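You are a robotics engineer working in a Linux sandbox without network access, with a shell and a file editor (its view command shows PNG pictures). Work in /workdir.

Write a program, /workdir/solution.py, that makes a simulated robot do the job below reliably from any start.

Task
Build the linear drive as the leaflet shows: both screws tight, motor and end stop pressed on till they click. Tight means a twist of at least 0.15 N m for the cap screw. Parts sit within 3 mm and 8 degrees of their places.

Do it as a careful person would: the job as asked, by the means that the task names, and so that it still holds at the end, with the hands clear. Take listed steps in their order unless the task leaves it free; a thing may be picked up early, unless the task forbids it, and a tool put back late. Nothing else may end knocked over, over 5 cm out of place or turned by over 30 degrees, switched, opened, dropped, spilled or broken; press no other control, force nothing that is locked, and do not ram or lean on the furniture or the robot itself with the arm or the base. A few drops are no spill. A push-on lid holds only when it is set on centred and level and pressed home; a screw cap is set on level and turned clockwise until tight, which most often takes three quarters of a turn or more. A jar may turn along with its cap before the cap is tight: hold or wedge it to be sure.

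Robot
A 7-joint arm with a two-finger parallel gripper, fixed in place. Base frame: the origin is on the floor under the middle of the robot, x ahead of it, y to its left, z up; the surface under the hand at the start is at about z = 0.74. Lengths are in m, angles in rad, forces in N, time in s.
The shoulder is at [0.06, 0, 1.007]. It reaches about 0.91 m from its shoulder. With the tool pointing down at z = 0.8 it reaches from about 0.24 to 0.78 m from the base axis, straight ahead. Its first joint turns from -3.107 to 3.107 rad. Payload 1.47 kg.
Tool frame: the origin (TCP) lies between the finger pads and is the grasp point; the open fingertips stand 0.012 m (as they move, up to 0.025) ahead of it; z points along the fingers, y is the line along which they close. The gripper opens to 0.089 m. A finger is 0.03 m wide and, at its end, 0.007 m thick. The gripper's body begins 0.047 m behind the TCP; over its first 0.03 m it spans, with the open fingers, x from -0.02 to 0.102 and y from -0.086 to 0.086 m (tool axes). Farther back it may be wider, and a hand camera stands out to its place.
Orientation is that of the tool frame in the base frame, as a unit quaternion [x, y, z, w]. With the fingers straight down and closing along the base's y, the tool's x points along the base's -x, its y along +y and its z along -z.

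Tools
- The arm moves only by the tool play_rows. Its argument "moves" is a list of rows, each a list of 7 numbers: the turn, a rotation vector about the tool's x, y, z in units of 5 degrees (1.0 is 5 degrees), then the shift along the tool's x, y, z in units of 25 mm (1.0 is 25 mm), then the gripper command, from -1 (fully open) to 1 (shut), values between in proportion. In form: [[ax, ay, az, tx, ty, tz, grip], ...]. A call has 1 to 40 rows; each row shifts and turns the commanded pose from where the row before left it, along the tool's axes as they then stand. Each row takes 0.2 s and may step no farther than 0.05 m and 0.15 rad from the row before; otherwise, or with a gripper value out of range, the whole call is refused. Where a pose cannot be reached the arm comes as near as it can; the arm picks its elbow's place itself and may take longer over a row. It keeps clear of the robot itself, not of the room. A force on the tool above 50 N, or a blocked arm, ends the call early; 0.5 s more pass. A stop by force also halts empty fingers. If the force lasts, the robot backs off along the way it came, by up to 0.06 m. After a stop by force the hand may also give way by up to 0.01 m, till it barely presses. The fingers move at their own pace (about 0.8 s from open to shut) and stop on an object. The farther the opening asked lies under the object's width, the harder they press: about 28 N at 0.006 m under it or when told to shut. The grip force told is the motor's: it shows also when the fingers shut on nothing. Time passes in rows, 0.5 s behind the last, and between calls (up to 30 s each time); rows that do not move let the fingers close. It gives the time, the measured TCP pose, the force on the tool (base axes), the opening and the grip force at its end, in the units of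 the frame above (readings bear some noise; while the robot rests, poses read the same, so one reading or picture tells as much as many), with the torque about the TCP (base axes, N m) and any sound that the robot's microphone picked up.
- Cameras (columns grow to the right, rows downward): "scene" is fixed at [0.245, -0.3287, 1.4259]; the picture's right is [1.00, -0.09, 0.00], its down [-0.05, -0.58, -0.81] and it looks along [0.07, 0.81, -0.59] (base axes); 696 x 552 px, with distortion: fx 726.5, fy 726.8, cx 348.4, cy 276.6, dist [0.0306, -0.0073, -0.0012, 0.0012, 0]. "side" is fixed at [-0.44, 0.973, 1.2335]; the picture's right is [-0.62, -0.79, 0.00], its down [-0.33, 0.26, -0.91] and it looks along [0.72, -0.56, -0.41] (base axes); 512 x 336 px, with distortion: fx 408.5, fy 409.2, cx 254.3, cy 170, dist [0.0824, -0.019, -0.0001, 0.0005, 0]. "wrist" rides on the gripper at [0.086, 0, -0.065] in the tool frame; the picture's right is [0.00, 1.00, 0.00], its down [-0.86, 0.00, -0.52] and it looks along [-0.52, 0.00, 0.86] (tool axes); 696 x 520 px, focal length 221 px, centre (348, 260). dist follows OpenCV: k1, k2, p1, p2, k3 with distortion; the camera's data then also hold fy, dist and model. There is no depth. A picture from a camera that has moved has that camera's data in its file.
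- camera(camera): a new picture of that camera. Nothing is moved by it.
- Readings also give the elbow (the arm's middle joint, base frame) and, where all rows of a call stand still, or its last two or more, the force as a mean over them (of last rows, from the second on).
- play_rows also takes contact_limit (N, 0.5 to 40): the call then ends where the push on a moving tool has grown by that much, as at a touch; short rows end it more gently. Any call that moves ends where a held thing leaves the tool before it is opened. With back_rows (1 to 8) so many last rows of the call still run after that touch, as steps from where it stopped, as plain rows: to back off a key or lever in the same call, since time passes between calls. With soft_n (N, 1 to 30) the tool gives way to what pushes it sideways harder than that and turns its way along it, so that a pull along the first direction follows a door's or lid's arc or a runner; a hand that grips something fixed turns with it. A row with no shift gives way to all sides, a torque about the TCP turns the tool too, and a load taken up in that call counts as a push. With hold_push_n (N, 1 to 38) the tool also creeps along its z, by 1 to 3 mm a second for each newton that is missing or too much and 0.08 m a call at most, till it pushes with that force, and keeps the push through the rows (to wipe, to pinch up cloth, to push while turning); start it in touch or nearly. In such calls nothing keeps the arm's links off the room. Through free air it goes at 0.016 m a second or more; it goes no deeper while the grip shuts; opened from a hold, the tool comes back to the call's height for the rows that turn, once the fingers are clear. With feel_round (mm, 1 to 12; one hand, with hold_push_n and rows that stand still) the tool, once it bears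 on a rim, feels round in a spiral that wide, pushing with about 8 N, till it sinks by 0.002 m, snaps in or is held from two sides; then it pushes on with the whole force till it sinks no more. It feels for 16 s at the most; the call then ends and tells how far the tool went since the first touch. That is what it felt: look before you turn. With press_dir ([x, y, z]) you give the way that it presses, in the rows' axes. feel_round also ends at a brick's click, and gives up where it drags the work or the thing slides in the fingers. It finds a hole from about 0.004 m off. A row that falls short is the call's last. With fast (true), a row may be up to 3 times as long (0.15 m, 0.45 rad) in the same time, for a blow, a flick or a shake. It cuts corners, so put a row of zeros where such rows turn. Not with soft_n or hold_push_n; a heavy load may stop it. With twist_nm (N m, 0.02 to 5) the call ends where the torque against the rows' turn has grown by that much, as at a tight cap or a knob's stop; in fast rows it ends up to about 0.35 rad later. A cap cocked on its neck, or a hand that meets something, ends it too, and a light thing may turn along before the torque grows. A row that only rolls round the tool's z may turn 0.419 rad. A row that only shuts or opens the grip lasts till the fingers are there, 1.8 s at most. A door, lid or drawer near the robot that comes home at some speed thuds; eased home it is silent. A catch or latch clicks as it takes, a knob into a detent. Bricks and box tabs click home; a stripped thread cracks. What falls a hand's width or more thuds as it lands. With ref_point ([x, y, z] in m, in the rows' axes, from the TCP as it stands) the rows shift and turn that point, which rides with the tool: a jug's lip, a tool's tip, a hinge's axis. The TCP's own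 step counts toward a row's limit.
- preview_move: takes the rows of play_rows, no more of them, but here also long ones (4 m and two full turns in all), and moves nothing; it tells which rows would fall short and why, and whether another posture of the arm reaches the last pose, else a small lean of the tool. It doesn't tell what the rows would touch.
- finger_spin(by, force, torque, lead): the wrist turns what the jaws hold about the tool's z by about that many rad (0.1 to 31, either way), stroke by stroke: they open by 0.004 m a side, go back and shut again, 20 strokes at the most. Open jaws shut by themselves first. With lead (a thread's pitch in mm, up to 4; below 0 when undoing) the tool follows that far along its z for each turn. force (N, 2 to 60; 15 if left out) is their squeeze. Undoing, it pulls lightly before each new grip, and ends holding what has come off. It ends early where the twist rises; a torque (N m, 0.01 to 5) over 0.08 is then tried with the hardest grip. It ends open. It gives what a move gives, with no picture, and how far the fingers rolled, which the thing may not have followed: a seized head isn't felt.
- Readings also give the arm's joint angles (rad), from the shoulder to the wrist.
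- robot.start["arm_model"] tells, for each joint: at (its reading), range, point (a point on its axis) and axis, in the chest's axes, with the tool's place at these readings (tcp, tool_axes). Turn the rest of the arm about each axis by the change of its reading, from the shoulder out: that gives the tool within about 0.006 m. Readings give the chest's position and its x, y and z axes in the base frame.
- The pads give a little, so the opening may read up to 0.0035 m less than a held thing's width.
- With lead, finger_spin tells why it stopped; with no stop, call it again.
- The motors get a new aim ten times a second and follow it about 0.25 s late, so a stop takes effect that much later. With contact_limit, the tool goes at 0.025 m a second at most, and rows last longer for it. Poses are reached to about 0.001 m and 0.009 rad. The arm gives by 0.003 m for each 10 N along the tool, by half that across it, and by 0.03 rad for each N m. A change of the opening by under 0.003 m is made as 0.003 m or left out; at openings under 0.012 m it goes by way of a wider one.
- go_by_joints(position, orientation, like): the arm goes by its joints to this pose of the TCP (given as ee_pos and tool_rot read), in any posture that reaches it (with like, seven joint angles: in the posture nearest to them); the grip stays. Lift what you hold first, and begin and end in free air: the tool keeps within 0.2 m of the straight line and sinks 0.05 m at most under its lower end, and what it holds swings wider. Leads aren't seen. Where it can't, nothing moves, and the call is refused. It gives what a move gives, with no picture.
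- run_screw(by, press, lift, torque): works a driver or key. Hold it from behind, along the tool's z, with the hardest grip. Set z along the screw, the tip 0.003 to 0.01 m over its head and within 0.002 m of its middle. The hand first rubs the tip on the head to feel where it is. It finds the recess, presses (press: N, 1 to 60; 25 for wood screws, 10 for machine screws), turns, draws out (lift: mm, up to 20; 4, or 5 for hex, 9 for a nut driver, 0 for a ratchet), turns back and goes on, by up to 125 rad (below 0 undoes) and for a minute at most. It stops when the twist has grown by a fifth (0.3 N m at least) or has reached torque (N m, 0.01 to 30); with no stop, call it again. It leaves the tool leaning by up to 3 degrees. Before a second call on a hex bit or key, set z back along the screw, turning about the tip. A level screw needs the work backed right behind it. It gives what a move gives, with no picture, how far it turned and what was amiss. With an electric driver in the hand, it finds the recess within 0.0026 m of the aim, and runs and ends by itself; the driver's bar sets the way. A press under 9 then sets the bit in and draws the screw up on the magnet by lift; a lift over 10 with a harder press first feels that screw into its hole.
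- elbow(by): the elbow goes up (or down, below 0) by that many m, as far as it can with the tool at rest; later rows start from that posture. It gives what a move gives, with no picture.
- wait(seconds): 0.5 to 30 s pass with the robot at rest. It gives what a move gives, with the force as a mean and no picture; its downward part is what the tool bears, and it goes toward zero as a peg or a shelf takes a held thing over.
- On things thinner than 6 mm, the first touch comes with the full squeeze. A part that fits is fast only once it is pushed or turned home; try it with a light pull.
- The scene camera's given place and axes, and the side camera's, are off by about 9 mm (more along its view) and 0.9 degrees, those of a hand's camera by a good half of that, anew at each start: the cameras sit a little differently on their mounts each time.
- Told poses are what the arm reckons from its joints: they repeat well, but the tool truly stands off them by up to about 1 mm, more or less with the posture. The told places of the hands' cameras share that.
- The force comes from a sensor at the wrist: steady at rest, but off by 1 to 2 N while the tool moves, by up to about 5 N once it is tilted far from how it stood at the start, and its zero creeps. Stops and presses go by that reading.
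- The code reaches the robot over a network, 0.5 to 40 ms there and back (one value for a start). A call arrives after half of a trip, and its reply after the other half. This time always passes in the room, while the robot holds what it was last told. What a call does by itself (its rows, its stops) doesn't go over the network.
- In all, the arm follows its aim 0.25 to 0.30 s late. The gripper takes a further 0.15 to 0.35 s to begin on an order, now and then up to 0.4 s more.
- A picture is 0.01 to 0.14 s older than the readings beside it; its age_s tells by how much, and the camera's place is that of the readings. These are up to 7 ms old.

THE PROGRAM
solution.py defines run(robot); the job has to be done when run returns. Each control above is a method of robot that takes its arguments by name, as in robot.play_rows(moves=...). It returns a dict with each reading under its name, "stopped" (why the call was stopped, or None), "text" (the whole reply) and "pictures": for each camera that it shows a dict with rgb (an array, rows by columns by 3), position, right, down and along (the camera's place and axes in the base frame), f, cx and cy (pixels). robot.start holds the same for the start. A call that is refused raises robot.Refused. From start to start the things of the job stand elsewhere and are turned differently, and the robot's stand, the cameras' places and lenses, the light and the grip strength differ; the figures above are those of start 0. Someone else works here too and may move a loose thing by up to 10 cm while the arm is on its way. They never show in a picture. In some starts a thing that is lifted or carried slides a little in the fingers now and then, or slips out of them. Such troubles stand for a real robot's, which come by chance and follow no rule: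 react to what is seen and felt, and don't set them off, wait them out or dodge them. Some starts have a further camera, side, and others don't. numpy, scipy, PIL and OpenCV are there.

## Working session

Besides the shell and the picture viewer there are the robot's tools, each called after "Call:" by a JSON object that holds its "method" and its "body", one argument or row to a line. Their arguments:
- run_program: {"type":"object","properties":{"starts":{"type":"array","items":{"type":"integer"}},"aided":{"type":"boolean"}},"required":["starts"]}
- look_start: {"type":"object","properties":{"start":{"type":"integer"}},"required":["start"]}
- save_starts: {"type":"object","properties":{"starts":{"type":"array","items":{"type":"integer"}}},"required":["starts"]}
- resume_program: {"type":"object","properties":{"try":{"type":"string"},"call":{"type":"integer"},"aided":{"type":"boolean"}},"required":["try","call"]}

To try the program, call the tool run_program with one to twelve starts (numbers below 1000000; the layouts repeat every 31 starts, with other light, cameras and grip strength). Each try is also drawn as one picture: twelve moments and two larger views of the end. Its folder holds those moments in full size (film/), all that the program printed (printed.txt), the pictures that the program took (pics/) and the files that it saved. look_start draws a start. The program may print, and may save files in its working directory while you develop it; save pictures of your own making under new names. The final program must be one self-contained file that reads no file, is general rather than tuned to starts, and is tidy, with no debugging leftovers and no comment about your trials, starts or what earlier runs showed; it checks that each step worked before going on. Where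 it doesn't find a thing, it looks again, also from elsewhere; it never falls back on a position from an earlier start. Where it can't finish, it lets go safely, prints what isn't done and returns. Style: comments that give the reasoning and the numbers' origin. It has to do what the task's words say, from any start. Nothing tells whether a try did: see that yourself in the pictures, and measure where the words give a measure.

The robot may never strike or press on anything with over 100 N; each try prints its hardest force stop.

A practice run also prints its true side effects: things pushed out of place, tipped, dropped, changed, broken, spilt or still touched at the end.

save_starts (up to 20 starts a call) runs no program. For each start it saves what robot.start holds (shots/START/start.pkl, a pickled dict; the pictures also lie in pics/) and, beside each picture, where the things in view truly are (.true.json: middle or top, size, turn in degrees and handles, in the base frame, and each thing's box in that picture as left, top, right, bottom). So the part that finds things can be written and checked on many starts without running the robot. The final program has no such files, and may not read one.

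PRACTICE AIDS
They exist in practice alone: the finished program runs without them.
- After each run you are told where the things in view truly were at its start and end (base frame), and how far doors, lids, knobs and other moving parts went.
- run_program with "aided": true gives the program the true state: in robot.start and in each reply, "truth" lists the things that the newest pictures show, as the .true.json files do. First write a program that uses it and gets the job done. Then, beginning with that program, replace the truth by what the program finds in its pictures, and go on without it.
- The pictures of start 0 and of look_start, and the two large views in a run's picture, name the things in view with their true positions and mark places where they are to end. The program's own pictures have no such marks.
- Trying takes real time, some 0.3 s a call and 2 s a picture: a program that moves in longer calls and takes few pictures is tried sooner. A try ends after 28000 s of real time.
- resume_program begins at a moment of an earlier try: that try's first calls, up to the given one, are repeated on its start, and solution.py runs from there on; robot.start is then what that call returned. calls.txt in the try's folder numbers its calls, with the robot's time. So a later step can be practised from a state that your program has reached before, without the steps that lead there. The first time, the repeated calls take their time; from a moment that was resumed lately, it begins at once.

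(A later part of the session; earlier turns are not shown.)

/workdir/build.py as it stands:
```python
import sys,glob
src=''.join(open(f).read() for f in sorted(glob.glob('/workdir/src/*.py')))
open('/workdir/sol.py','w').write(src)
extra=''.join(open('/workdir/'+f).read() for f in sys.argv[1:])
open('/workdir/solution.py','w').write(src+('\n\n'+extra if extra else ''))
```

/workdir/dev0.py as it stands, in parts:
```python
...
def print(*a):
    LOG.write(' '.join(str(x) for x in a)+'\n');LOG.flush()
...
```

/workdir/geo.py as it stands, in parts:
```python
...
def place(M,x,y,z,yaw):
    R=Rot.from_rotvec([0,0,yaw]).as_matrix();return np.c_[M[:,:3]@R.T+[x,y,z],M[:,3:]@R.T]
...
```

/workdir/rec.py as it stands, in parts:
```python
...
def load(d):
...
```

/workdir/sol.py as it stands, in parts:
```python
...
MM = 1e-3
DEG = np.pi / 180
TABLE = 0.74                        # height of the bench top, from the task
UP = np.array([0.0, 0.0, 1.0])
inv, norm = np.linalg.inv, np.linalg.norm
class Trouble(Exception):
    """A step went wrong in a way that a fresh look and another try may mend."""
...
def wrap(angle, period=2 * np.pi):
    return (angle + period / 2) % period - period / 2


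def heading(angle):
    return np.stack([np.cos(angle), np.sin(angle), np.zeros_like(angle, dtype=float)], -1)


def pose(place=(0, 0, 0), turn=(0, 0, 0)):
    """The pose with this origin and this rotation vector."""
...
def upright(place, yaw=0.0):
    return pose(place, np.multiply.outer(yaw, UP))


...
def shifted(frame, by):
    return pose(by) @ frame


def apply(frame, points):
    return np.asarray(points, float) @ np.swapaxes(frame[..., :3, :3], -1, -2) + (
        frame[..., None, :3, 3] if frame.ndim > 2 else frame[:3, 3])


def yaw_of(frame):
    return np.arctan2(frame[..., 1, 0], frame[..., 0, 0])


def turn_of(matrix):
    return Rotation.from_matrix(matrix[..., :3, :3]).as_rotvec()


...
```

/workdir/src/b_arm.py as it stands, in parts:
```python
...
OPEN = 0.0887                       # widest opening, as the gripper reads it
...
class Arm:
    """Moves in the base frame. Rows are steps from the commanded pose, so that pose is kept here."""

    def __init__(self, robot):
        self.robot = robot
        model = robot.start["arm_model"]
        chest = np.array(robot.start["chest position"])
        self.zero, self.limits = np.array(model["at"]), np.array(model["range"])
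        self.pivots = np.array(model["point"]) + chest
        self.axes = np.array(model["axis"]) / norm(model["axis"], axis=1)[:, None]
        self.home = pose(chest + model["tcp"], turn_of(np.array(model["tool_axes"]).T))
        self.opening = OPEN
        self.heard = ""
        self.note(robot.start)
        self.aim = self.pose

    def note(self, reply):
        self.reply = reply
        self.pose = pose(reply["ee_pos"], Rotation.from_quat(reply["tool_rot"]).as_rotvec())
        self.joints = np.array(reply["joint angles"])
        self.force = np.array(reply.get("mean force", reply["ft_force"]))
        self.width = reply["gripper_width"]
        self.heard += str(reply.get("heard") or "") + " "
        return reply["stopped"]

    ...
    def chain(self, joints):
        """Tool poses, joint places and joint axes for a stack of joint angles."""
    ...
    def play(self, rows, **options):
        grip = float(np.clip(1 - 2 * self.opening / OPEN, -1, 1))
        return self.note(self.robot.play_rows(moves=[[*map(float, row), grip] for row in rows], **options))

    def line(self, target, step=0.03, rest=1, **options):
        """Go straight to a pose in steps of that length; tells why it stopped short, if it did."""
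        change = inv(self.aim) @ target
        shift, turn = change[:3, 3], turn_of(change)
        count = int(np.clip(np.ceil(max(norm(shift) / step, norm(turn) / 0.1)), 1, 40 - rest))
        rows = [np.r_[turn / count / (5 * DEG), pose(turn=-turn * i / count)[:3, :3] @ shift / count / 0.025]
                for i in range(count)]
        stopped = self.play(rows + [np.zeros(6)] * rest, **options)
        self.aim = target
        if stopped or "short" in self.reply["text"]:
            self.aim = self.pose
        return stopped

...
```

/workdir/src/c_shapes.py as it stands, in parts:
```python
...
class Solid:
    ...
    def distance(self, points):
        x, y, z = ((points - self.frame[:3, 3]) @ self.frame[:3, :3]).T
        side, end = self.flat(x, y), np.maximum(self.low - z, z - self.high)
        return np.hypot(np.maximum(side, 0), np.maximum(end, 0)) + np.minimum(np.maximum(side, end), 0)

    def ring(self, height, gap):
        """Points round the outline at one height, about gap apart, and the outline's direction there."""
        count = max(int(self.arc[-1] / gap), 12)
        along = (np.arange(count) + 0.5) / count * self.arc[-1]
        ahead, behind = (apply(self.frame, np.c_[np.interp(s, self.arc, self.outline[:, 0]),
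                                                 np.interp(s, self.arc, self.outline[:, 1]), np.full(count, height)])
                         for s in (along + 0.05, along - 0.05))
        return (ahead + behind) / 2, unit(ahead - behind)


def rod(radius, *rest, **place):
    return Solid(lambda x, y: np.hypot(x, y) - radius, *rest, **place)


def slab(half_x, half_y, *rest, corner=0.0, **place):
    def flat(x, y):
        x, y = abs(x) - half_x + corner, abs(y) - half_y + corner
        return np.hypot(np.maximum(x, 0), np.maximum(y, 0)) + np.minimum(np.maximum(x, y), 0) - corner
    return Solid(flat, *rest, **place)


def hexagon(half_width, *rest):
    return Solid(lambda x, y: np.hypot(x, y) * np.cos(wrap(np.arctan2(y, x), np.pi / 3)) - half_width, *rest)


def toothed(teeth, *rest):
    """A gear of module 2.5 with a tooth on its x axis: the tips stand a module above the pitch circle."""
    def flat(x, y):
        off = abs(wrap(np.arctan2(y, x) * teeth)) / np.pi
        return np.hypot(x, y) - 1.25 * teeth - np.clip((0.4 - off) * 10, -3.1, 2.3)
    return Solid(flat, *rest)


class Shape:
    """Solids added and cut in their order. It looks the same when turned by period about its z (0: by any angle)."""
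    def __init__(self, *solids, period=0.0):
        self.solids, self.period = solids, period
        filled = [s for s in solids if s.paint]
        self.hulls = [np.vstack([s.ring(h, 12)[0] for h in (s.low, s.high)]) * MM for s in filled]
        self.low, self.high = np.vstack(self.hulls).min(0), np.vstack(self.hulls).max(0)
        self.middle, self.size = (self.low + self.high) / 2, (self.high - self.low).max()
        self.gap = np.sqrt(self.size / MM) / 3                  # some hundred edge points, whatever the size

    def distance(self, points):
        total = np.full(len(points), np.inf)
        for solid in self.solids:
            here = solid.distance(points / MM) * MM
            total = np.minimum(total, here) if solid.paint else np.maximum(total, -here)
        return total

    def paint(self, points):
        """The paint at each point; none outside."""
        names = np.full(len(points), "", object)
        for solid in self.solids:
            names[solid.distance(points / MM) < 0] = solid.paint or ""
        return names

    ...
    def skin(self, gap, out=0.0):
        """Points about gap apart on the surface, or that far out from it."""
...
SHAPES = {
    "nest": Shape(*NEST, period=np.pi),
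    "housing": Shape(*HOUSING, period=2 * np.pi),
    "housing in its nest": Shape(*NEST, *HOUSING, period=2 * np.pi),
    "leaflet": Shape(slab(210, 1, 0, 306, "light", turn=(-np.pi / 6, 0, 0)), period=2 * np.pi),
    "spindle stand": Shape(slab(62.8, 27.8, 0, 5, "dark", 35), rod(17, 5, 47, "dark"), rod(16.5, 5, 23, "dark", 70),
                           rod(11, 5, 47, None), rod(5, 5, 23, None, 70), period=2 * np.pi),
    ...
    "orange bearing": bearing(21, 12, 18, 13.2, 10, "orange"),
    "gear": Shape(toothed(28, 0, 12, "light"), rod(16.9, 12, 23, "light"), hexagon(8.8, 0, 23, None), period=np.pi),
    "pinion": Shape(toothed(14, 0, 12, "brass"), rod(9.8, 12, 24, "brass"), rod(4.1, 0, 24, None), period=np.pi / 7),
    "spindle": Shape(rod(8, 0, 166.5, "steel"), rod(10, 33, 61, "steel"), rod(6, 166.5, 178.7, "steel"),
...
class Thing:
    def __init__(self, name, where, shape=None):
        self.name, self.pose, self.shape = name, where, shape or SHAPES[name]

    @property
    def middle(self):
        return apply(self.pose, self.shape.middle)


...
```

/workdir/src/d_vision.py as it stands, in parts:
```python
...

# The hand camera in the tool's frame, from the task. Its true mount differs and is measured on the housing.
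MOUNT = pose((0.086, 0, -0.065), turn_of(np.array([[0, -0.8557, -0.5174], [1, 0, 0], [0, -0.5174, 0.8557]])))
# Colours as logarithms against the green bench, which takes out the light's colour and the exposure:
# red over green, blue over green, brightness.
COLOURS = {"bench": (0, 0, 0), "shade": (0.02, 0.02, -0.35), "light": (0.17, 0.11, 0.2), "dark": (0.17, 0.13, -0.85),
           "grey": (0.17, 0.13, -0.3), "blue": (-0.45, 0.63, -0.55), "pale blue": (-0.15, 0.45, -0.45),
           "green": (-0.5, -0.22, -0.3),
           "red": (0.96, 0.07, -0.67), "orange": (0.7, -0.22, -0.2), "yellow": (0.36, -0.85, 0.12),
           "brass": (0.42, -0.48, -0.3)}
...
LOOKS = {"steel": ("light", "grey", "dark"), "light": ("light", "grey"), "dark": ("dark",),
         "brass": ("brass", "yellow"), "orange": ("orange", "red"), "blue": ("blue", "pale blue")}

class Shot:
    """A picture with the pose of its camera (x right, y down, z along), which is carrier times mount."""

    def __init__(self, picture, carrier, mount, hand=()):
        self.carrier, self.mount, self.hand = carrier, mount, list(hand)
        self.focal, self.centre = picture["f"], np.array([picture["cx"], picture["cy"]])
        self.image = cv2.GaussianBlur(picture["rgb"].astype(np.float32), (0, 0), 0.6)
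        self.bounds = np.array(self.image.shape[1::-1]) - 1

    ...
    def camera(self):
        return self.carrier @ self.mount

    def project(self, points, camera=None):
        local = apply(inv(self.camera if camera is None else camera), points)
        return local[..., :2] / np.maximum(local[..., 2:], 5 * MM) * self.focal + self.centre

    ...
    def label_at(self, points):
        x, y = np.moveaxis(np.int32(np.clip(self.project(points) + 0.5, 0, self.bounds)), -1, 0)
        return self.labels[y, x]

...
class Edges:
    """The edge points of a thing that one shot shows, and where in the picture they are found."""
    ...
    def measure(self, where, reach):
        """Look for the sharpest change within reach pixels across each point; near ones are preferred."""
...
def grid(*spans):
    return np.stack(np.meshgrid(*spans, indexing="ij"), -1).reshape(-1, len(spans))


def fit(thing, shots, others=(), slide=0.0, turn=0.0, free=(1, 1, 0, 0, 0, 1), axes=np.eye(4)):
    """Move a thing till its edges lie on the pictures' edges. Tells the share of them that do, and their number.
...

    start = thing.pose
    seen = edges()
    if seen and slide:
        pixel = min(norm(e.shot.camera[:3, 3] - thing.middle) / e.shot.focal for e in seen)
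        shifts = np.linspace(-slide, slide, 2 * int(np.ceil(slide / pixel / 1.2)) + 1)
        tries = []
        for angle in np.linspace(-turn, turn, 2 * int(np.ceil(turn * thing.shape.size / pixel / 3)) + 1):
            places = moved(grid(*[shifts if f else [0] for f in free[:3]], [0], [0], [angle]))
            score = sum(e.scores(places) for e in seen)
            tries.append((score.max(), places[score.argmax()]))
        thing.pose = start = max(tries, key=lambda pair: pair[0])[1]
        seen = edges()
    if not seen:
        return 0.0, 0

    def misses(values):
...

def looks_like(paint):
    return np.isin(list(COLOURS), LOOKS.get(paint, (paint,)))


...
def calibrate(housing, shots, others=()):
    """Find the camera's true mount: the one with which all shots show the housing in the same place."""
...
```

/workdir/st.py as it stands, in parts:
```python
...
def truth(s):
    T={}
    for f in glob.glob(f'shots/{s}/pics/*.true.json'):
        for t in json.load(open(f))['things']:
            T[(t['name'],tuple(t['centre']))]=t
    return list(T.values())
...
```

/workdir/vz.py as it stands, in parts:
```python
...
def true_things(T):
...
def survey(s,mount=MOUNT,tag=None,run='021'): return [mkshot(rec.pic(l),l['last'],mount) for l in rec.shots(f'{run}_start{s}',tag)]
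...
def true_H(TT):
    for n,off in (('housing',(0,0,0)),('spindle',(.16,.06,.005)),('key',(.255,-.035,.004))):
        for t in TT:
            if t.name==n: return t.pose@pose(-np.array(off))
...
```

View /workdir/v/m.png

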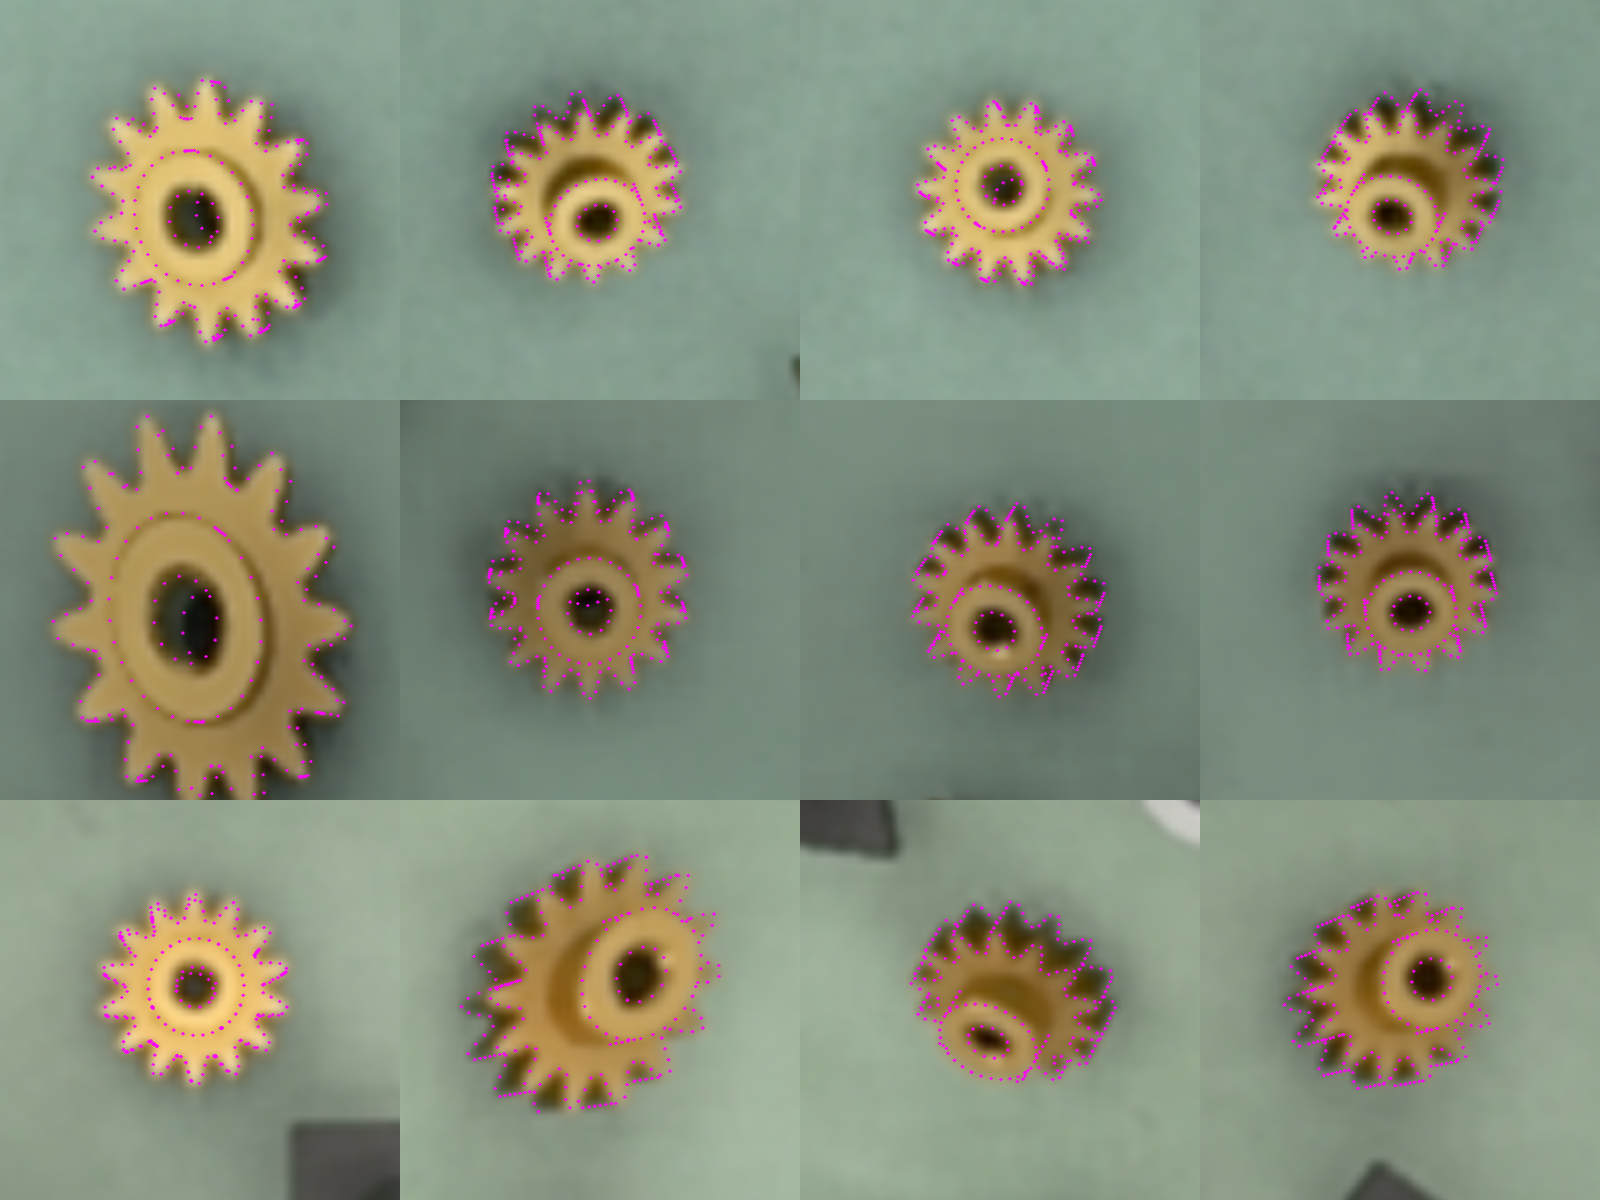

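```bash
cd /workdir && cat dev0.py | head -90; for r in 008 013 015 016 018 020; do echo "--- $r"; cut -c1-260 runs/${r}_start0/solution.py | head -48; done
```

```text
import numpy as np, os, time, sys, pickle
from scipy.spatial.transform import Rotation as Rot
np.set_printoptions(precision=4,suppress=True,linewidth=200)
wrap=lambda a:(a+np.pi)%(2*np.pi)-np.pi
def down(yaw, tilt=0.0):
    x=np.array([np.cos(yaw),np.sin(yaw),0]);z=np.array([0,0,-1.]);R=np.c_[x,np.cross(z,x),z]
    return R@Rot.from_rotvec([0,tilt,0]).as_matrix()
az=lambda p:np.arctan2(p[1],p[0]-.06)
class A:
    def __init__(s,r):
        s.r=r; s.last=r.start; s.g=-1; s.log=[]; s.sync()
    def pose(s): return np.array(s.last['ee_pos']),Rot.from_quat(s.last['tool_rot']).as_matrix()
    def sync(s):
        s.p,s.R=s.pose()
        y=s.R[:,1]; s.yaw=np.arctan2(y[0],-y[1])
        s.yaw=az(s.p)+wrap(s.yaw-az(s.p))
        h=np.array([np.cos(s.yaw),np.sin(s.yaw),0]); s.tilt=np.arctan2(s.R[:,2]@h,-s.R[2,2])
    def go(s,p,yaw=None,tilt=None,g=None,v=False,still=1,step=.045,raw=False,**k):
        if g is not None: s.g=g
        p=np.array(p,float)
        yaw=s.yaw if yaw is None else (yaw if raw else az(p)+wrap(yaw-az(p))); tilt=s.tilt if tilt is None else tilt
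        n=int(max(1,np.ceil(np.linalg.norm(p-s.p)/step),np.ceil(np.hypot(yaw-s.yaw,tilt-s.tilt)/.13)))
        rows=[];pc,Rc=s.p,s.R
        for i in range(1,n+1):
            f=i/n;pn=s.p+(p-s.p)*f;Rn=down(s.yaw+(yaw-s.yaw)*f,s.tilt+(tilt-s.tilt)*f)
            rows.append([*(Rot.from_matrix(Rc.T@Rn).as_rotvec()/np.radians(5)),*(Rc.T@(pn-pc)/.025),s.g]);pc,Rc=pn,Rn
        rows+=[[0]*6+[s.g]]*still
        while rows:
            s.last=s.r.play_rows(moves=rows[:40],**k);rows=rows[40:]
            if s.last['stopped']: break
        s.p,s.R,s.yaw,s.tilt=p,Rc,yaw,tilt
        p1,R1=s.pose();e=np.round((p1-p)*1000,2);er=np.round(Rot.from_matrix(Rc.T@R1).as_rotvec(),4)
        if v or s.last['stopped'] or np.linalg.norm(e)>2 or np.linalg.norm(er)>.015: print('go',n,e,er,s.last['stopped'],s.last['joint angles'],s.last['ft_force'])
        if s.last['stopped'] or np.linalg.norm(e)>3: s.sync()
    def pic(s,tag='',c='wrist'):
        d=s.r.camera(camera=c)['pictures'][c]
        s.log.append(dict(tag=tag,cam=c,pic=d,rd={k:v for k,v in s.last.items() if k!='pictures'}))
        return d
    def save(s): pickle.dump(s.log,open('log.pkl','wb'))
LOG=open('log.txt','w') if 'runs' in os.getcwd() else sys.stdout
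def print(*a):
    LOG.write(' '.join(str(x) for x in a)+'\n');LOG.flush()
G=lambda w:float(np.clip(1-2*w/.0887,-1,1))
tipz=lambda w:.012+np.sqrt(.055**2-(w/2-.0089)**2)-.042
def rd(a,t=''):
    l=a.last;print(t,'t',l['time_s'],l['ee_pos'],'F',l['ft_force'],'T',l['ft_torque'],'w',l['gripper_width'],l['finger_force'],(l['stopped'] or '')[:60],{k:v for k,v in l.items() if 'sound' in k or 'heard' in k})
def tr(a,*names):
    d=a.r.camera(camera='wrist');a.log.append(dict(tag='tr',cam='wrist',pic=d['pictures']['wrist'],rd={k:v for k,v in a.last.items() if k!='pictures'}))
    for t in d.get('truth',[]):
        if any(n in t['name'] for n in names): print('   ',t['name'],t['centre'],t['yaw'],t['tilt'],t['foot_top_z'])
def grip(a,w):
    a.g=G(w);a.last=a.r.play_rows(moves=[[0]*6+[a.g]]*2)
def over(a,p,yaw,tilt=0,z=.99):
    a.go([*a.p[:2],max(z,a.p[2])],still=0);a.go([*p[:2],z],yaw,tilt,still=0)
def fine(a,p,yaw=None,tilt=None):
    a.go(p,yaw,tilt,still=2)
    for i in range(2):
        e=np.array(p)-a.last['ee_pos']
        if np.hypot(*e[:2])<.0004: break
        a.go(a.p+e*[1,1,0],still=2)
    print('fine',(np.array(a.last['ee_pos'])-p)*1000)
def touch(a,dz,lim=5,step=.002):
    a.go(a.p+[0,0,-dz],contact_limit=lim,step=step,still=0);rd(a,'touch')
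H=np.array([.33935,.4805,0]);ya=-np.pi/4
ex=np.array([np.cos(ya),np.sin(ya),0]);ey=np.array([-np.sin(ya),np.cos(ya),0]);ez=np.array([0,0,1.])
P=lambda x,y,z:H+x*ex+y*ey+z*ez
def pick(a,c,ztip,w,yaw,z=.9,sq=.007):
    a.g=G(w+.012);over(a,c,yaw,0,z);p=np.array([*c,ztip+tipz(w)]);fine(a,p+[0,0,.02]);a.go(a.p-[0,0,.02],still=1);rd(a,'at');grip(a,w-sq);rd(a,'gripped');a.go(a.p+[0,0,.04],still=2);rd(a,'lifted');return np.array(a.last['ee_pos'])
def tcp_for(c,zc,yaw,tilt,w,d):
    """TCP so that the lowest pad corner is at height zc and d from the part's axis c (toward the low side)"""
    R=down(yaw,tilt);h=np.array([np.cos(yaw),np.sin(yaw),0]);s=1 if tilt<=0 else -1
    return np.array([c[0],c[1],zc])+s*d*h-R@[s*.015,0,tipz(w)]
def tpick(a,c,zc,w,yaw,tilt,d,z=.99,sq=.007):
    a.g=G(w+.012);p=tcp_for(c,zc,yaw,tilt,w,d);over(a,p,yaw,tilt,z);fine(a,p+[0,0,.025]);a.go(a.p-[0,0,.025],contact_limit=4,still=1);rd(a,'at');grip(a,w-sq);rd(a,'gripped');a.go(a.p+[0,0,.04],still=2);rd(a,'lifted')
--- 008
import sys; sys.path.insert(0,'/workdir')
from dev0 import *
def run(robot):
    a=A(robot);r=np.radians
    grip(a,.03);a.go(a.p+[0,0,.07]);tr(a,'white','pinion')
    S=P(.16,.06,0)
    a.g=G(.03);over(a,S,r(135+90),0,1.0);fine(a,S+[0,0,.96]);tr(a,'spindle');a.go(S+[0,0,.912]);grip(a,.01);rd(a,'gr');tr(a,'spindle')
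    a.go(a.p+[0,0,.01],step=.005);rd(a,'up');a.go(a.p+[0,0,.06],step=.01);rd(a,'up');tr(a,'spindle');a.pic('s','scene')
    fine(a,P(-.02,0,.912+.05),r(135+90+4));tr(a,'spindle','white');touch(a,.05,8);tr(a,'spindle','white');a.pic('s','scene')
    a.save()
--- 013
import sys; sys.path.insert(0,'/workdir')
from dev0 import *
def run(robot):
    a=A(robot);r=np.radians
    grip(a,.055);a.go(a.p+[0,0,.17]);a.sync()
    off=np.array([.0006,0,0])
    for c,h,yaw in (((.38385,.613),P(.0573,.0369,0),ya+r(25)),((.509,.488),P(-.0573,-.0369,0),ya+r(225+35))):
        tpick(a,c,.7538,.013,r(-45) if c[0]<.4 else r(135),0,.015,sq=.02);tr(a,'screw')
        p=tcp_for(h+off,.7915+.0138,yaw,0,.013,.015)
        over(a,p,yaw);a.go(p+[0,0,.012],contact_limit=4,step=.01);fine(a,p+[0,0,.005]);tr(a,'screw');touch(a,.016,4,.001);tr(a,'screw');grip(a,.025);tr(a,'screw');a.go(a.p+[0,0,.15])
    K=P(.255,-.035,0)
    a.g=G(.035);over(a,K,ya,0);fine(a,K+[0,0,.90]);tr(a,'key');a.go(K+[0,0,.858],contact_limit=4);grip(a,0);rd(a);tr(a,'key');a.go(a.p+[0,0,.06],step=.01);rd(a);a.go(a.p+[0,0,.03]);tr(a,'key');a.pic('s','scene')
    a.save()
--- 015
import sys; sys.path.insert(0,'/workdir')
from dev0 import *
def run(robot):
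    a=A.__new__(A);a.r=robot;a.log=[];a.g=1;a.last=robot.wait(seconds=.5);a.sync();r=np.radians
    off=np.array([.0006,0,0])
    for h,yaw in ((P(-.0573,-.0369,0),az(P(0,0,0))),(P(.0573,.0369,0),az(P(0,0,0)))):
        p=h+off+[0,0,.805+.114]
        if h[0]>.35: over(a,p,yaw,0,1.06);a.go(p+[0,0,.015],contact_limit=4,step=.02)
        for k in range(6):
            fine(a,p+[0,0,.005],yaw if k==0 else None,0);rd(a)
            a.last=robot.run_screw(by=60,press=10,lift=5,torque=.3);print({k:v for k,v in a.last.items() if k not in('text','truth','elbow','chest position','chest axes')});print(a.last['text'][a.last['text'].find('chest axes'):]);a.sync();tr(a,'screw','key')
            a.go(a.p+[0,0,.005],step=.01,contact_limit=8);rd(a)
            if a.r and 'tight' in str(a.last.get('stopped')): break
            p[2]=a.p[2]-.008
    a.go(a.p+[0,0,.14])
    a.save()
--- 016
import sys; sys.path.insert(0,'/workdir')
from dev0 import *
def run(robot):
    a=A.__new__(A);a.r=robot;a.log=[];a.g=1;a.last=robot.wait(seconds=.5);a.sync();r=np.radians
    off=np.array([.0006,0,0]);S=P(-.02,0,0)+off
    K=P(.255,-.035,0)
    fine(a,K+[0,0,.93]);a.go(K+[0,0,.855],contact_limit=5,step=.005);rd(a,'key');grip(a,.035);tr(a,'key');a.go(a.p+[0,0,.12])
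    for c,w,n,zs,yp in (((.07715,.5684),.042,'orange',.792,r(238)),((.2738,.2503),.046,'ring',.804,r(160))):
        tpick(a,c,.7415,w,yp,r(-38),.005,z=1.0);tr(a,n)
        p=tcp_for(S,.9415,r(212),r(-38),w,.005)
        over(a,p,r(212),r(-38),z=.99);fine(a,p);tr(a,n,'spindle')
        a.go(p+[0,0,-.04],contact_limit=4,step=.005);rd(a);tr(a,n,'spindle')
        a.go([*p[:2],p[2]-.9415+zs+.02],contact_limit=4,step=.005);rd(a);tr(a,n,'spindle')
        touch(a,.022,5,.002);tr(a,n,'spindle');a.pic('s','scene')
        grip(a,w+.012);tr(a,n,'spindle');a.go(a.p-a.R[:,2]*.06,contact_limit=5);rd(a);tr(a,n)
    a.save()
--- 018
import sys; sys.path.insert(0,'/workdir')
from dev0 import *
def transit(a,p,yaw,tilt,z=1.02):
    a.go([*a.p[:2],z],still=0);a.go(a.p,None,0,still=0);a.go([*p[:2],z],yaw,0,still=0);a.go(a.p,None,tilt)
def run(robot):
    a=A.__new__(A);a.r=robot;a.log=[];a.g=G(.052);a.last=robot.wait(seconds=.5);a.sync();r=np.radians
    off=np.array([.0006,0,0]);S=P(-.02,0,0)+off
    u=lambda t:np.array([np.cos(t),np.sin(t),0])
    T=r(-38)
    yaw=r(135)
    p=tcp_for(S,.820,yaw,T,.03,.005)
    R=down(yaw,T)
    transit(a,p-R[:,2]*.06,yaw,T);a.go(p-R[:,2]*.06,contact_limit=4);tr(a,'half');a.go(p,contact_limit=4);rd(a);tr(a,'half')
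    for w in (.044,.038,.033,.029,.024):
        grip(a,w);rd(a);tr(a,'half')
    grip(a,.05);a.go(a.p-a.R[:,2]*.06,contact_limit=5);tr(a,'half')
    # carriage: pins along its y; yaw -151 -> pins heading -61 / 119
    c=(.576,.434);yp=r(-151)+r(0)
    for yp,ypl in ((r(119+30),r(225+30)),):
        p=tcp_for(c,.7435,yp,T,.04,.008);transit(a,p,yp,T)
        tpick(a,c,.7435,.04,yp,T,.008,z=1.0);tr(a,'carr')
        p=tcp_for(S,.9435,ypl,T,.04,.008);transit(a,p,ypl,T);fine(a,p);tr(a,'carr')
        a.go(p+[0,0,-.04],contact_limit=4,step=.005);rd(a);tr(a,'carr')
        a.go([*p[:2],p[2]-.94+.85],contact_limit=4,step=.005);rd(a);fine(a,[*p[:2],p[2]-.94+.85]);tr(a,'carr','half')
        touch(a,.036,5,.002);tr(a,'carr','half');a.pic('s','scene')
    a.save()
--- 020
import sys; sys.path.insert(0,'/workdir')
from dev0 import *
def show(a): print({k:v for k,v in a.last.items() if k not in('text','truth','elbow','chest position','chest axes','joint angles','pictures')});print(a.last['text'][a.last['text'].find('chest axes')+65:])
def run(robot):
    a=A.__new__(A);a.r=robot;a.log=[];a.g=G(.03);a.last=robot.wait(seconds=.5);a.sync();r=np.radians
    off=np.array([.0006,0,0]);S=P(-.02,0,0)+off
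    a.go(a.p+[0,0,.001],contact_limit=30);rd(a);grip(a,.05);a.go(a.p+[0,0,.14]);tr(a,'motor')
    a.go([.55,.38,.98]);a.go([.641,.40,.88],r(30))
    c=(.641,.400);p=np.array([*c,.745+tipz(.026)]);a.g=G(.04);fine(a,p+[0,0,.025]);a.go(a.p-[0,0,.025],contact_limit=4);grip(a,.015);rd(a);a.go(a.p+[0,0,.1]);tr(a,'stop')
    a.go([.55,.38,.99]);over(a,S,r(45),0,z=.99);fine(a,S+[0,0,p[2]-.74+.937]);tr(a,'stop','spindle');touch(a,.03,4,.002);tr(a,'stop','spindle')
    a.last=robot.play_rows(moves=[[0]*6+[a.g]]*15,hold_push_n=20);show(a);a.sync();tr(a,'stop','spindle')
    a.last=robot.play_rows(moves=[[0]*6+[a.g]]*15,hold_push_n=28);show(a);a.sync();tr(a,'stop','spindle')
    a.last=robot.play_rows(moves=[[0]*6+[a.g]]*10,hold_push_n=1);show(a);a.sync()
    grip(a,.04);a.go(a.p+[0,0,.06]);tr(a,'stop','spindle');a.go(a.p+[-.05,-.1,0],r(225),r(-20));a.pic('s','scene');tr(a)
    a.save()
```

```bash
cd /workdir && python - <<'E'
s=open('src/c_shapes.py').read()
s=s.replace('''        filled = [s for s in solids if s.paint]
        self.hulls = [np.vstack([s.ring(h, 12)[0] for h in (s.low, s.high)]) * MM for s in filled]
''','''        self.hulls = [solid.hull() * MM for solid in solids if solid.paint]
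''')
s=s.replace('''    def ring(self, height, gap):''','''    def hull(self):
        corners = self.outline[np.argmax(self.outline @ heading(np.arange(16) * np.pi / 8)[:, :2].T, 0)]
        return apply(self.frame, np.c_[np.tile(corners, (2, 1)), np.repeat([self.low, self.high], 16)])

    def ring(self, height, gap):''')
s=s.replace('''    "gear": Shape(toothed(28, 0, 12, "light"), rod(16.9, 12, 23, "light"), hexagon(8.8, 0, 23, None), period=np.pi),
''','''    "gear": Shape(toothed(28, 0, 12, "light"), rod(16.9, 12, 23, "light"), period=np.pi / 14),
    "gear hub": Shape(rod(16.9, 0, 23, "light"), hexagon(8.8, 0, 23, None), period=np.pi / 3),
''')
s=s.replace('''"leaflet": Shape(slab(210, 1, 0, 306, "light", turn=(-np.pi / 6, 0, 0)), period=2 * np.pi),''','''"leaflet": Shape(slab(210, 1, 0, 306, "light", turn=(-np.pi / 6, 0, 0)), period=2 * np.pi),
    "robot": Shape(rod(85, 0, 350, "light")),''')
open('src/c_shapes.py','w').write(s)

s=open('src/d_vision.py').read()
s=s.replace('''# The hand camera in the tool's frame, from the task. Its true mount differs and is measured on the housing.
MOUNT = pose((0.086, 0, -0.065), turn_of(np.array([[0, -0.8557, -0.5174], [1, 0, 0], [0, -0.5174, 0.8557]])))
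''','')
s=s.replace('''class Shot:''','''def camera_pose(picture):
    return pose(picture["position"], turn_of(np.c_[picture["right"], picture["down"], picture["along"]]))


class Shot:''')
s=s.replace('''grid(*[shifts if f else [0] for f in free[:3]], [0], [0], [angle])''','''grid(*[shifts if f else [0] for f in free[:3] & (free[:3].cumsum() < 3)], [0], [0], [angle])''')
s=s[:s.index('def looks_like')]+'''def calibrate(housing, shots, others, slide):
    """Find the camera's true mount: the one with which all shots show the housing in the same place."""
    seen = []
    for shot in shots:
        alone = Thing("housing", housing.pose)
        share, count = fit(alone, [shot], others, slide, slide * 3, free=(1, 1, 1, 0, 0, 1))
        if share > 0.45 and count > 120:
            seen.append(Edges(shot, alone, others))
            seen[-1].measure(alone.pose, 1.5)
    if len(seen) < 4:
        raise Trouble("too few pictures show the housing")
    start, mount = housing.pose, shots[0].mount

    def moved(x):
        return start @ pose([*x[:2] * MM, 0], UP * x[2] * MM), mount @ pose(x[3:6] * MM, x[6:] * MM)

    def misses(x):
        where, mounted = moved(x)
        return np.concatenate([e.misses(where, mounted) for e in seen] + [x / 10])

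    values = np.zeros(9)
    for scale in (3, 0.5, 0.4, 0.4):
        values = least_squares(misses, values, loss="cauchy", f_scale=scale).x
        housing.pose, found = moved(values)
        for shot in shots:
            shot.mount = found
        for e in seen:
            e.measure(housing.pose, 1.5)
    return found


# ---------------------------------------------------------------- finding things

def looks_like(paint):
    return np.isin(list(COLOURS), LOOKS.get(paint, (paint,)))


@functools.cache
def swatches(shape, up):
    """Spots on a shape and beside it, and for each spot what every colour there speaks for or against the shape."""
    gap = np.clip(shape.size / 12, 2 * MM, 0.012)
    plumb = np.linspace(-1, 1, 41)[:, None] * shape.size * np.array(up)

    def clear(points, offsets):
        return shape.distance((points[:, None] + offsets).reshape(-1, 3)).reshape(len(points), -1).min(1)

    def some(points, count):
        return points[np.random.default_rng(0).permutation(len(points))[:count]]

    on, beside = shape.skin(gap, -0.5 * MM), shape.skin(gap, gap)
    above = clear(on, plumb[21:])                               # walls mirror the bench, so tops count for more
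    on = np.vstack([some(on[above > 0], 24), some(on[abs(above + 0.5 * MM) < 0.1 * MM], 12)])
    beside = some(beside[clear(beside, plumb) > gap / 2], 30)
    paints = np.array([looks_like(paint) for paint in shape.paint(on)])
    votes = np.vstack([(paints - 0.5) / len(on), np.tile(0.5 - paints.any(0), (len(beside), 1)) / len(beside)])
    return np.vstack([on, beside]), np.c_[votes, np.zeros(len(votes))]


def colour_scores(shape, stance, places, shots):
    """How well the colours fit a shape at each place, up to 1: its paint on it, and none of its paints round it."""
    points, votes = swatches(shape, tuple(stance[2, :3].round(1)))
    points = points @ stance[:3, :3].T
    total, weight = 0, 0.1
    for shot in shots:
        labels = shot.label_at(places[:, None] + points)
        share = (labels < len(COLOURS)).mean(1) ** 4 * 0.3 / norm(places - shot.camera[:3, 3], axis=1)
        total, weight = total + votes[np.arange(len(points)), labels].sum(1) * share, weight + share
    return total / weight


def period_of(thing):
    return thing.shape.period if abs(thing.pose[2, 2]) > 0.9 else 2 * np.pi


def stances(name, tilts=(0,)):
    """The ways a thing may rest on the bench, tipped by one of these angles, with its middle over the origin."""
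    found = []
    for tilt in tilts:
        thing = Thing(name, pose(turn=(0, tilt * DEG, 0)))
        lowest = apply(thing.pose, np.vstack(thing.shape.hulls))[:, 2].min()
        rested = shifted(thing.pose, -np.r_[thing.middle[:2], lowest])
        found += [upright((0, 0, 0), yaw) @ rested for yaw in np.arange(0, period_of(thing) + 1e-6, 20 * DEG)]
    return found


def overlaps(thing, others):
    points = apply(thing.pose, thing.shape.skin(thing.shape.size / 8, -0.5 * MM))
    return (distance(others, points, MM) < 0).mean() > 0.15 or any(
        other.name == thing.name and norm(other.middle - thing.middle) < 0.01 for other in others)


def guesses(name, shots, others, centre, radius, ways):
    """The likeliest poses of a thing within radius of centre, by colour alone; the best first."""
    shape = SHAPES[name]
    span = np.arange(-radius, radius, np.clip(shape.size / 10, 2.5 * MM, 0.012))
    places = grid(span, span, [0])
    places = places[norm(places, axis=1) < radius] + [*centre[:2], TABLE]
    # Worth a closer look are only places where most shots show the main paint, and something else beside it.
    votes, voters = 0, 0
    for shot in shots:
        size = int(1.5 * shape.size * shot.focal / (shot.camera[2, 3] - TABLE)) + 1
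        share = cv2.blur(np.float32(np.append(looks_like(shape.solids[0].paint), 0)[shot.labels]), (size, size))
        x, y = np.int32(np.clip(shot.project(places + UP * shape.middle[2]), 0, shot.bounds)).T
        seen = shot.labels[y, x] < len(COLOURS)
        votes, voters = votes + (seen & (abs(share[y, x] - 0.5) < 0.485)), voters + seen
    places = places[votes > 0.5 * voters]
    if shape.size < 0.05:                                       # a small thing may stand on a fixture
        fixtures, floor = [t for t in others if t.fixed], places.copy()
        for height in np.arange(0.5, 64) * MM:
            places[distance(fixtures, floor + UP * height, MM) < 0, 2] = TABLE + height + 0.5 * MM
    found = []
    for stance in ways:
        for some in np.array_split(places + stance[:3, 3], len(places) // 3000 + 1):
            scores = colour_scores(shape, stance, some, shots)
            found += [(scores[i], shifted(stance, some[i] - stance[:3, 3])) for i in np.argsort(-scores)[:200]]
    chosen = []
    for score, where in sorted(found, key=lambda pair: -pair[0])[:1500]:
        thing = Thing(name, where)
        points = apply(where, shape.hulls[0])
        if all(norm(points - apply(other.pose, shape.hulls[0]), axis=1).mean() > shape.size / 3
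               for _, other in chosen) and not overlaps(thing, others):
            chosen.append((score, thing))
            if len(chosen) == 5:
                break
    return chosen


def settle(thing, shots, others, slide=4 * MM, spin=False):
    """Fit a roughly placed thing to the three nearest shots that show it. With spin, every yaw is tried."""
    shape, period = thing.shape, period_of(thing)
    shots = [s for s in shots if (s.label_at(apply(thing.pose, shape.hulls[0])) < len(COLOURS)).mean() > 0.4]
    shots = sorted(shots, key=lambda shot: norm(shot.camera[:3, 3] - thing.middle))[:3]
    tries = []
    for yaw in np.arange(0, period, np.pi if shape.size > 0.1 else np.pi / 6) if spin and period else (0,):
        trial = Thing(thing.name, upright(thing.middle, yaw) @ pose(-thing.middle) @ thing.pose)
        share, count = fit(trial, shots, others, slide, min(period / 2, 15 * DEG), free=(1, 1, 0, 0, 0, period > 0))
        tries.append((share * count / (count + 10), trial.pose))
    share, thing.pose = max(tries, key=lambda pair: pair[0])
    return share


def find(name, shots, others, centre, radius, ways=None):
    """The best match among a thing's likeliest places, and its score up to 2: colours and edges count alike."""
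    best = 0.0, None
    found = guesses(name, shots, others, centre, radius, ways or stances(name))
    for colour, thing in found:
        if colour > max(0.6 * found[0][0], 0.1):
            share = settle(thing, shots, others, max(4 * MM, thing.shape.size / 12), thing.shape.size > 0.1)
            if colour + share > best[0] and not overlaps(thing, others):
                best = colour + share, thing
    if best[1] and best[1].shape.size < 0.1:
        settle(best[1], shots, others, 2 * MM, spin=True)
    return best
'''
open('src/d_vision.py','w').write(s)
s=open('src/c_shapes.py').read()
s=s.replace('''        self.name, self.pose, self.shape = name, where, shape or SHAPES[name]
''','''        self.name, self.pose, self.shape = name, where, shape or SHAPES[name]
        self.fixed = False                          # a fixture, or a part that is built in
''')
open('src/c_shapes.py','w').write(s)

s=open('src/b_arm.py').read()
s=s.replace('''"""Moves in the base frame. Rows are steps from the commanded pose, so that pose is kept here."""''','''"""The arm's readings, its kinematics, and moves to poses in the base frame."""''')
s=s.replace("        self.aim = self.pose\n\n    def note","\n    def note")
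s=s[:s.index("    def line(self")]+'''    def line(self, target, step=0.03, **options):
        """Go straight to a pose in steps of that length and come to rest; tells why it stopped short, if it did."""
        change = inv(self.pose) @ target
        shift, turn = change[:3, 3], turn_of(change)
        count = int(np.clip(np.ceil(max(norm(shift) / step, norm(turn) / 0.1)), 1, 39))
        rows = [np.r_[turn / count / (5 * DEG), pose(turn=-turn * i / count)[:3, :3] @ shift / count / 0.025]
                for i in range(count)]
        return self.play(rows + [np.zeros(6)], **options)

    def rise(self, by, step=0.03, **options):
        return self.line(shifted(self.pose, UP * by), step, **options)

    def home_in(self, target, point=(0, 0, 0), **options):
        """Go to a pose, and mend what is left at that point of the tool's frame: aims come in steps of 0.7 mm."""
        for _ in range(4):
            if norm((apply(target, point) - apply(self.pose, point)) * [1, 1, 0.5]) < 0.35 * MM:
                break
            if stopped := self.line(target, **options):
                return stopped

    def jump(self, joints):
        """Go by the joints, which also puts the elbow where solve wants it."""
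        target = self.chain(joints[None])[0][0]
        quaternion = Rotation.from_matrix(target[:3, :3]).as_quat()
        return self.note(self.robot.go_by_joints(position=target[:3, 3].tolist(), orientation=quaternion.tolist(),
                                                 like=joints.tolist()))

    def grip(self, opening):
        self.opening = min(max(opening, 0.0), OPEN)
        return self.play([np.zeros(6)] * 2)
'''
open('src/b_arm.py','w').write(s)
s=open('vz.py').read()
s=s.replace("NAMES={","MOUNT = pose((0.086, 0, -0.065), turn_of(np.array([[0, -0.8557, -0.5174], [1, 0, 0], [0, -0.5174, 0.8557]])))\nNAMES={",1)
open('vz.py','w').write(s)
E
python build.py; cat > t5.py <<'E'
from vz import *
import time,sys
for s in map(int,sys.argv[1].split(',')):
    S=survey(s);TT=true_things(rec.load(f'021_start{s}')[0]['out']['truth']+st.truth(s));H0=true_H(TT)
    t0=time.time();H=Thing('housing',H0@pose([.006,-.004,0],[0,0,.02]))
    m=calibrate(H,S,[],.016)
    print(s,'mount',(inv(MOUNT)@m)[:3,3]*1e3,turn_of(inv(MOUNT)@m)*1e3,'H err',(H.pose-H0)[:3,3]*1e3,'%.1f'%(time.time()-t0))
    K=[H,Thing('nest',H.pose)]
    for name in ['leaflet','key stand','spindle stand','cover','gear','motor','ring','carriage','end stop','pinion','orange bearing','black bearing','half nut','half nut','half nut','screw','screw','screw']:
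        if name=='cover':
            for k in K: k.fixed=True
        t0=time.time()
        if name=='leaflet': sc,t=find(name,S,K,apply(H.pose,(0,.3,0)),.3,[upright((0,0,0),yaw_of(H.pose)+y*DEG) for y in range(-30,31,5)])
        else: sc,t=find(name,S,K,H.middle,.55,stances(name,(0,85) if name=='screw' else (0,)))
        if t is None: print(name,'none');continue
        K.append(t);c=[q for q in TT if q.name==name]
        if c:
            q=min(c,key=lambda q:norm(q.middle-t.middle));e='err %s %.1f'%((t.middle-(q.t['centre'] if name=='screw' else q.middle))*1e3,np.degrees(wrap(yaw_of(t.pose)-yaw_of(q.pose),t.shape.period or 1e-9)))+(' up %.2f'%t.pose[2,2] if name=='screw' else '')
        else: r=inv(H.pose)@t.pose;e='rel %s %.1f'%(r[:3,3]*1e3,np.degrees(yaw_of(r)))
        if name in('leaflet','half nut','screw','carriage') or sc<1.1: print('  %-14s %.2f'%(name,sc),e,'%.1f'%(time.time()-t0),flush=True)
        if name=='key stand': K.append(Thing('key',t.pose@pose([0,0,.004])))
        if name=='spindle stand': K.append(Thing('spindle',t.pose@pose([0,0,.005])))
    pickle.dump((m,[(k.name,k.pose) for k in K]),open(f'v/w{s}.pkl','wb'))
E
(python t5.py 0,7,22 > a.txt & python t5.py 6,11,30 > b.txt; wait); cat a.txt b.txt
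```

```text
0 mount [ 0.059 -0.659  1.431] [-5.989  0.433 -7.393] H err [ 0.445 -0.323  0.   ] 1.4
  leaflet        1.32 rel [-40.115 210.691   0.   ] -7.0 23.1
  carriage       1.11 err [-0.014 -0.21  -0.   ] -2.4 1.2
  end stop       1.09 err [-0.276 -0.451  0.   ] -0.0 0.5
  half nut       1.49 err [-0.163 -0.035  0.   ] 0.6 4.0
  half nut       1.42 err [-0.414  0.257  0.   ] 1.2 3.9
  half nut       0.50 err [344.858  -1.183   0.   ] 44.0 4.4
  screw          1.44 err [-0.12  -0.221  0.5  ] 0.0 up 1.00 14.4
  screw          0.99 err [76.291 70.709 31.254] 0.0 up 0.09 15.1
  screw          1.39 err [-0.025 -0.143  0.5  ] 0.0 up 1.00 15.0
7 mount [-4.263  3.243  3.199] [-2.904 -0.227 -0.453] H err [-0.201 -0.617  0.   ] 1.5
  leaflet        1.22 rel [-73.197 186.364   0.   ] -8.2 26.9
  motor          1.07 err [-0.492 -0.49   0.   ] -0.0 0.4
  carriage       1.16 err [-0.414 -1.45   0.   ] -2.2 1.0
  end stop       0.99 err [-1.535  0.35   0.   ] -0.0 0.7
  half nut       1.34 err [-1.882 -1.407  0.   ] 7.1 3.9
  half nut       1.22 err [ 0.233 -0.946  0.   ] 0.1 4.1
  half nut       0.78 err [206.676 226.335  23.   ] 22.5 4.4
  screw          1.27 err [-0.842 -0.679  0.5  ] -0.0 up 1.00 14.1
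  screw          0.98 err [-27.551 266.581  37.254] -0.0 up 0.09 15.0
  screw          1.03 err [-0.611 -0.622  1.254] -0.0 up 0.09 14.9
22 mount [ 6.281 -2.814  4.757] [-2.804 -3.049 -4.199] H err [0.112 0.018 0.   ] 2.4
  leaflet        1.32 rel [-148.789  214.844   -0.   ] -0.5 28.0
  carriage       1.21 err [ 0.016  0.031 -0.   ] -2.2 1.2
  end stop       1.03 err [-0.212 -0.129  0.   ] 0.0 0.7
  half nut       1.46 err [ 0.477  0.091 -0.   ] 2.5 4.4
  half nut       1.38 err [0.897 0.096 0.   ] 0.3 4.4
  half nut       0.87 err [110.008 -41.209  26.   ] 65.2 4.5
  screw          0.98 err [209.953 511.082  33.254] -0.0 up 0.09 15.4
  screw          0.97 err [205.46  501.353  29.254] -0.0 up 0.09 15.8
  screw          0.85 err [174.852 215.146  -3.746] -0.0 up 0.09 17.3
6 mount [  5.173   6.072 -12.233] [  7.978 -10.306  -7.629] H err [-0.525 -0.31   0.   ] 1.1
  leaflet        1.25 rel [-97.865 226.522   0.   ] 0.8 17.6
  carriage       1.10 err [-1.162 -0.521  0.   ] 0.9 1.0
  half nut       1.48 err [-0.073 -0.233  0.   ] 1.5 3.4
  half nut       1.46 err [-1.256  0.527  0.   ] -2.5 3.3
  half nut       0.73 err [-364.621 -114.405    0.   ] -127.7 3.3
  screw          1.45 err [-0.226 -0.265  0.5  ] -0.0 up 1.00 11.0
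  screw          0.97 err [230.184 277.457  30.254] -0.0 up 0.09 11.8
  screw          1.38 err [-1.394 -0.479  0.5  ] 0.0 up 1.00 10.7
11 mount [-2.345  2.81  -8.491] [-1.564  0.106  6.87 ] H err [ 0.704 -0.205  0.   ] 1.5
  leaflet        1.19 rel [-120.514  201.56     0.   ] -0.3 16.7
  carriage       1.17 err [ 0.155 -0.881 -0.   ] -2.1 1.1
  half nut       1.47 err [0.248 0.033 0.   ] -0.1 3.7
  half nut       1.44 err [ 0.001 -0.068  0.   ] -1.7 3.6
  half nut       0.99 err [128.702 323.542  25.   ] 86.4 4.3
  screw          1.48 err [-0.015 -0.708  0.5  ] -0.0 up 1.00 12.1
  screw          1.45 err [ 0.047 -0.706  0.254] -0.0 up 0.09 13.0
  screw          0.97 err [  0.105 136.585  24.254] 0.0 up 0.09 13.8
30 mount [ 1.559 -0.356 -1.367] [-8.49   7.69   3.737] H err [ 0.174 -0.626  0.   ] 1.6
  leaflet        1.30 rel [-242.897  149.84    -0.   ] 0.8 15.3
  carriage       1.16 err [ 0.064 -0.552  0.   ] -2.5 1.3
  half nut       1.46 err [-0.57   0.047  0.   ] 0.0 4.6
  half nut       1.39 err [-0.832 -0.011  0.   ] 4.6 4.0
  half nut       0.91 err [-87.201 170.399  24.   ] 142.5 4.4
  screw          1.42 err [ 0.166 -0.109  0.5  ] -0.0 up 1.00 14.8
  screw          0.94 err [  5.527 273.37   21.254] -0.0 up 0.09 14.8
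  screw          0.88 err [-122.777  389.585   26.254] -0.0 up 0.09 14.8
```

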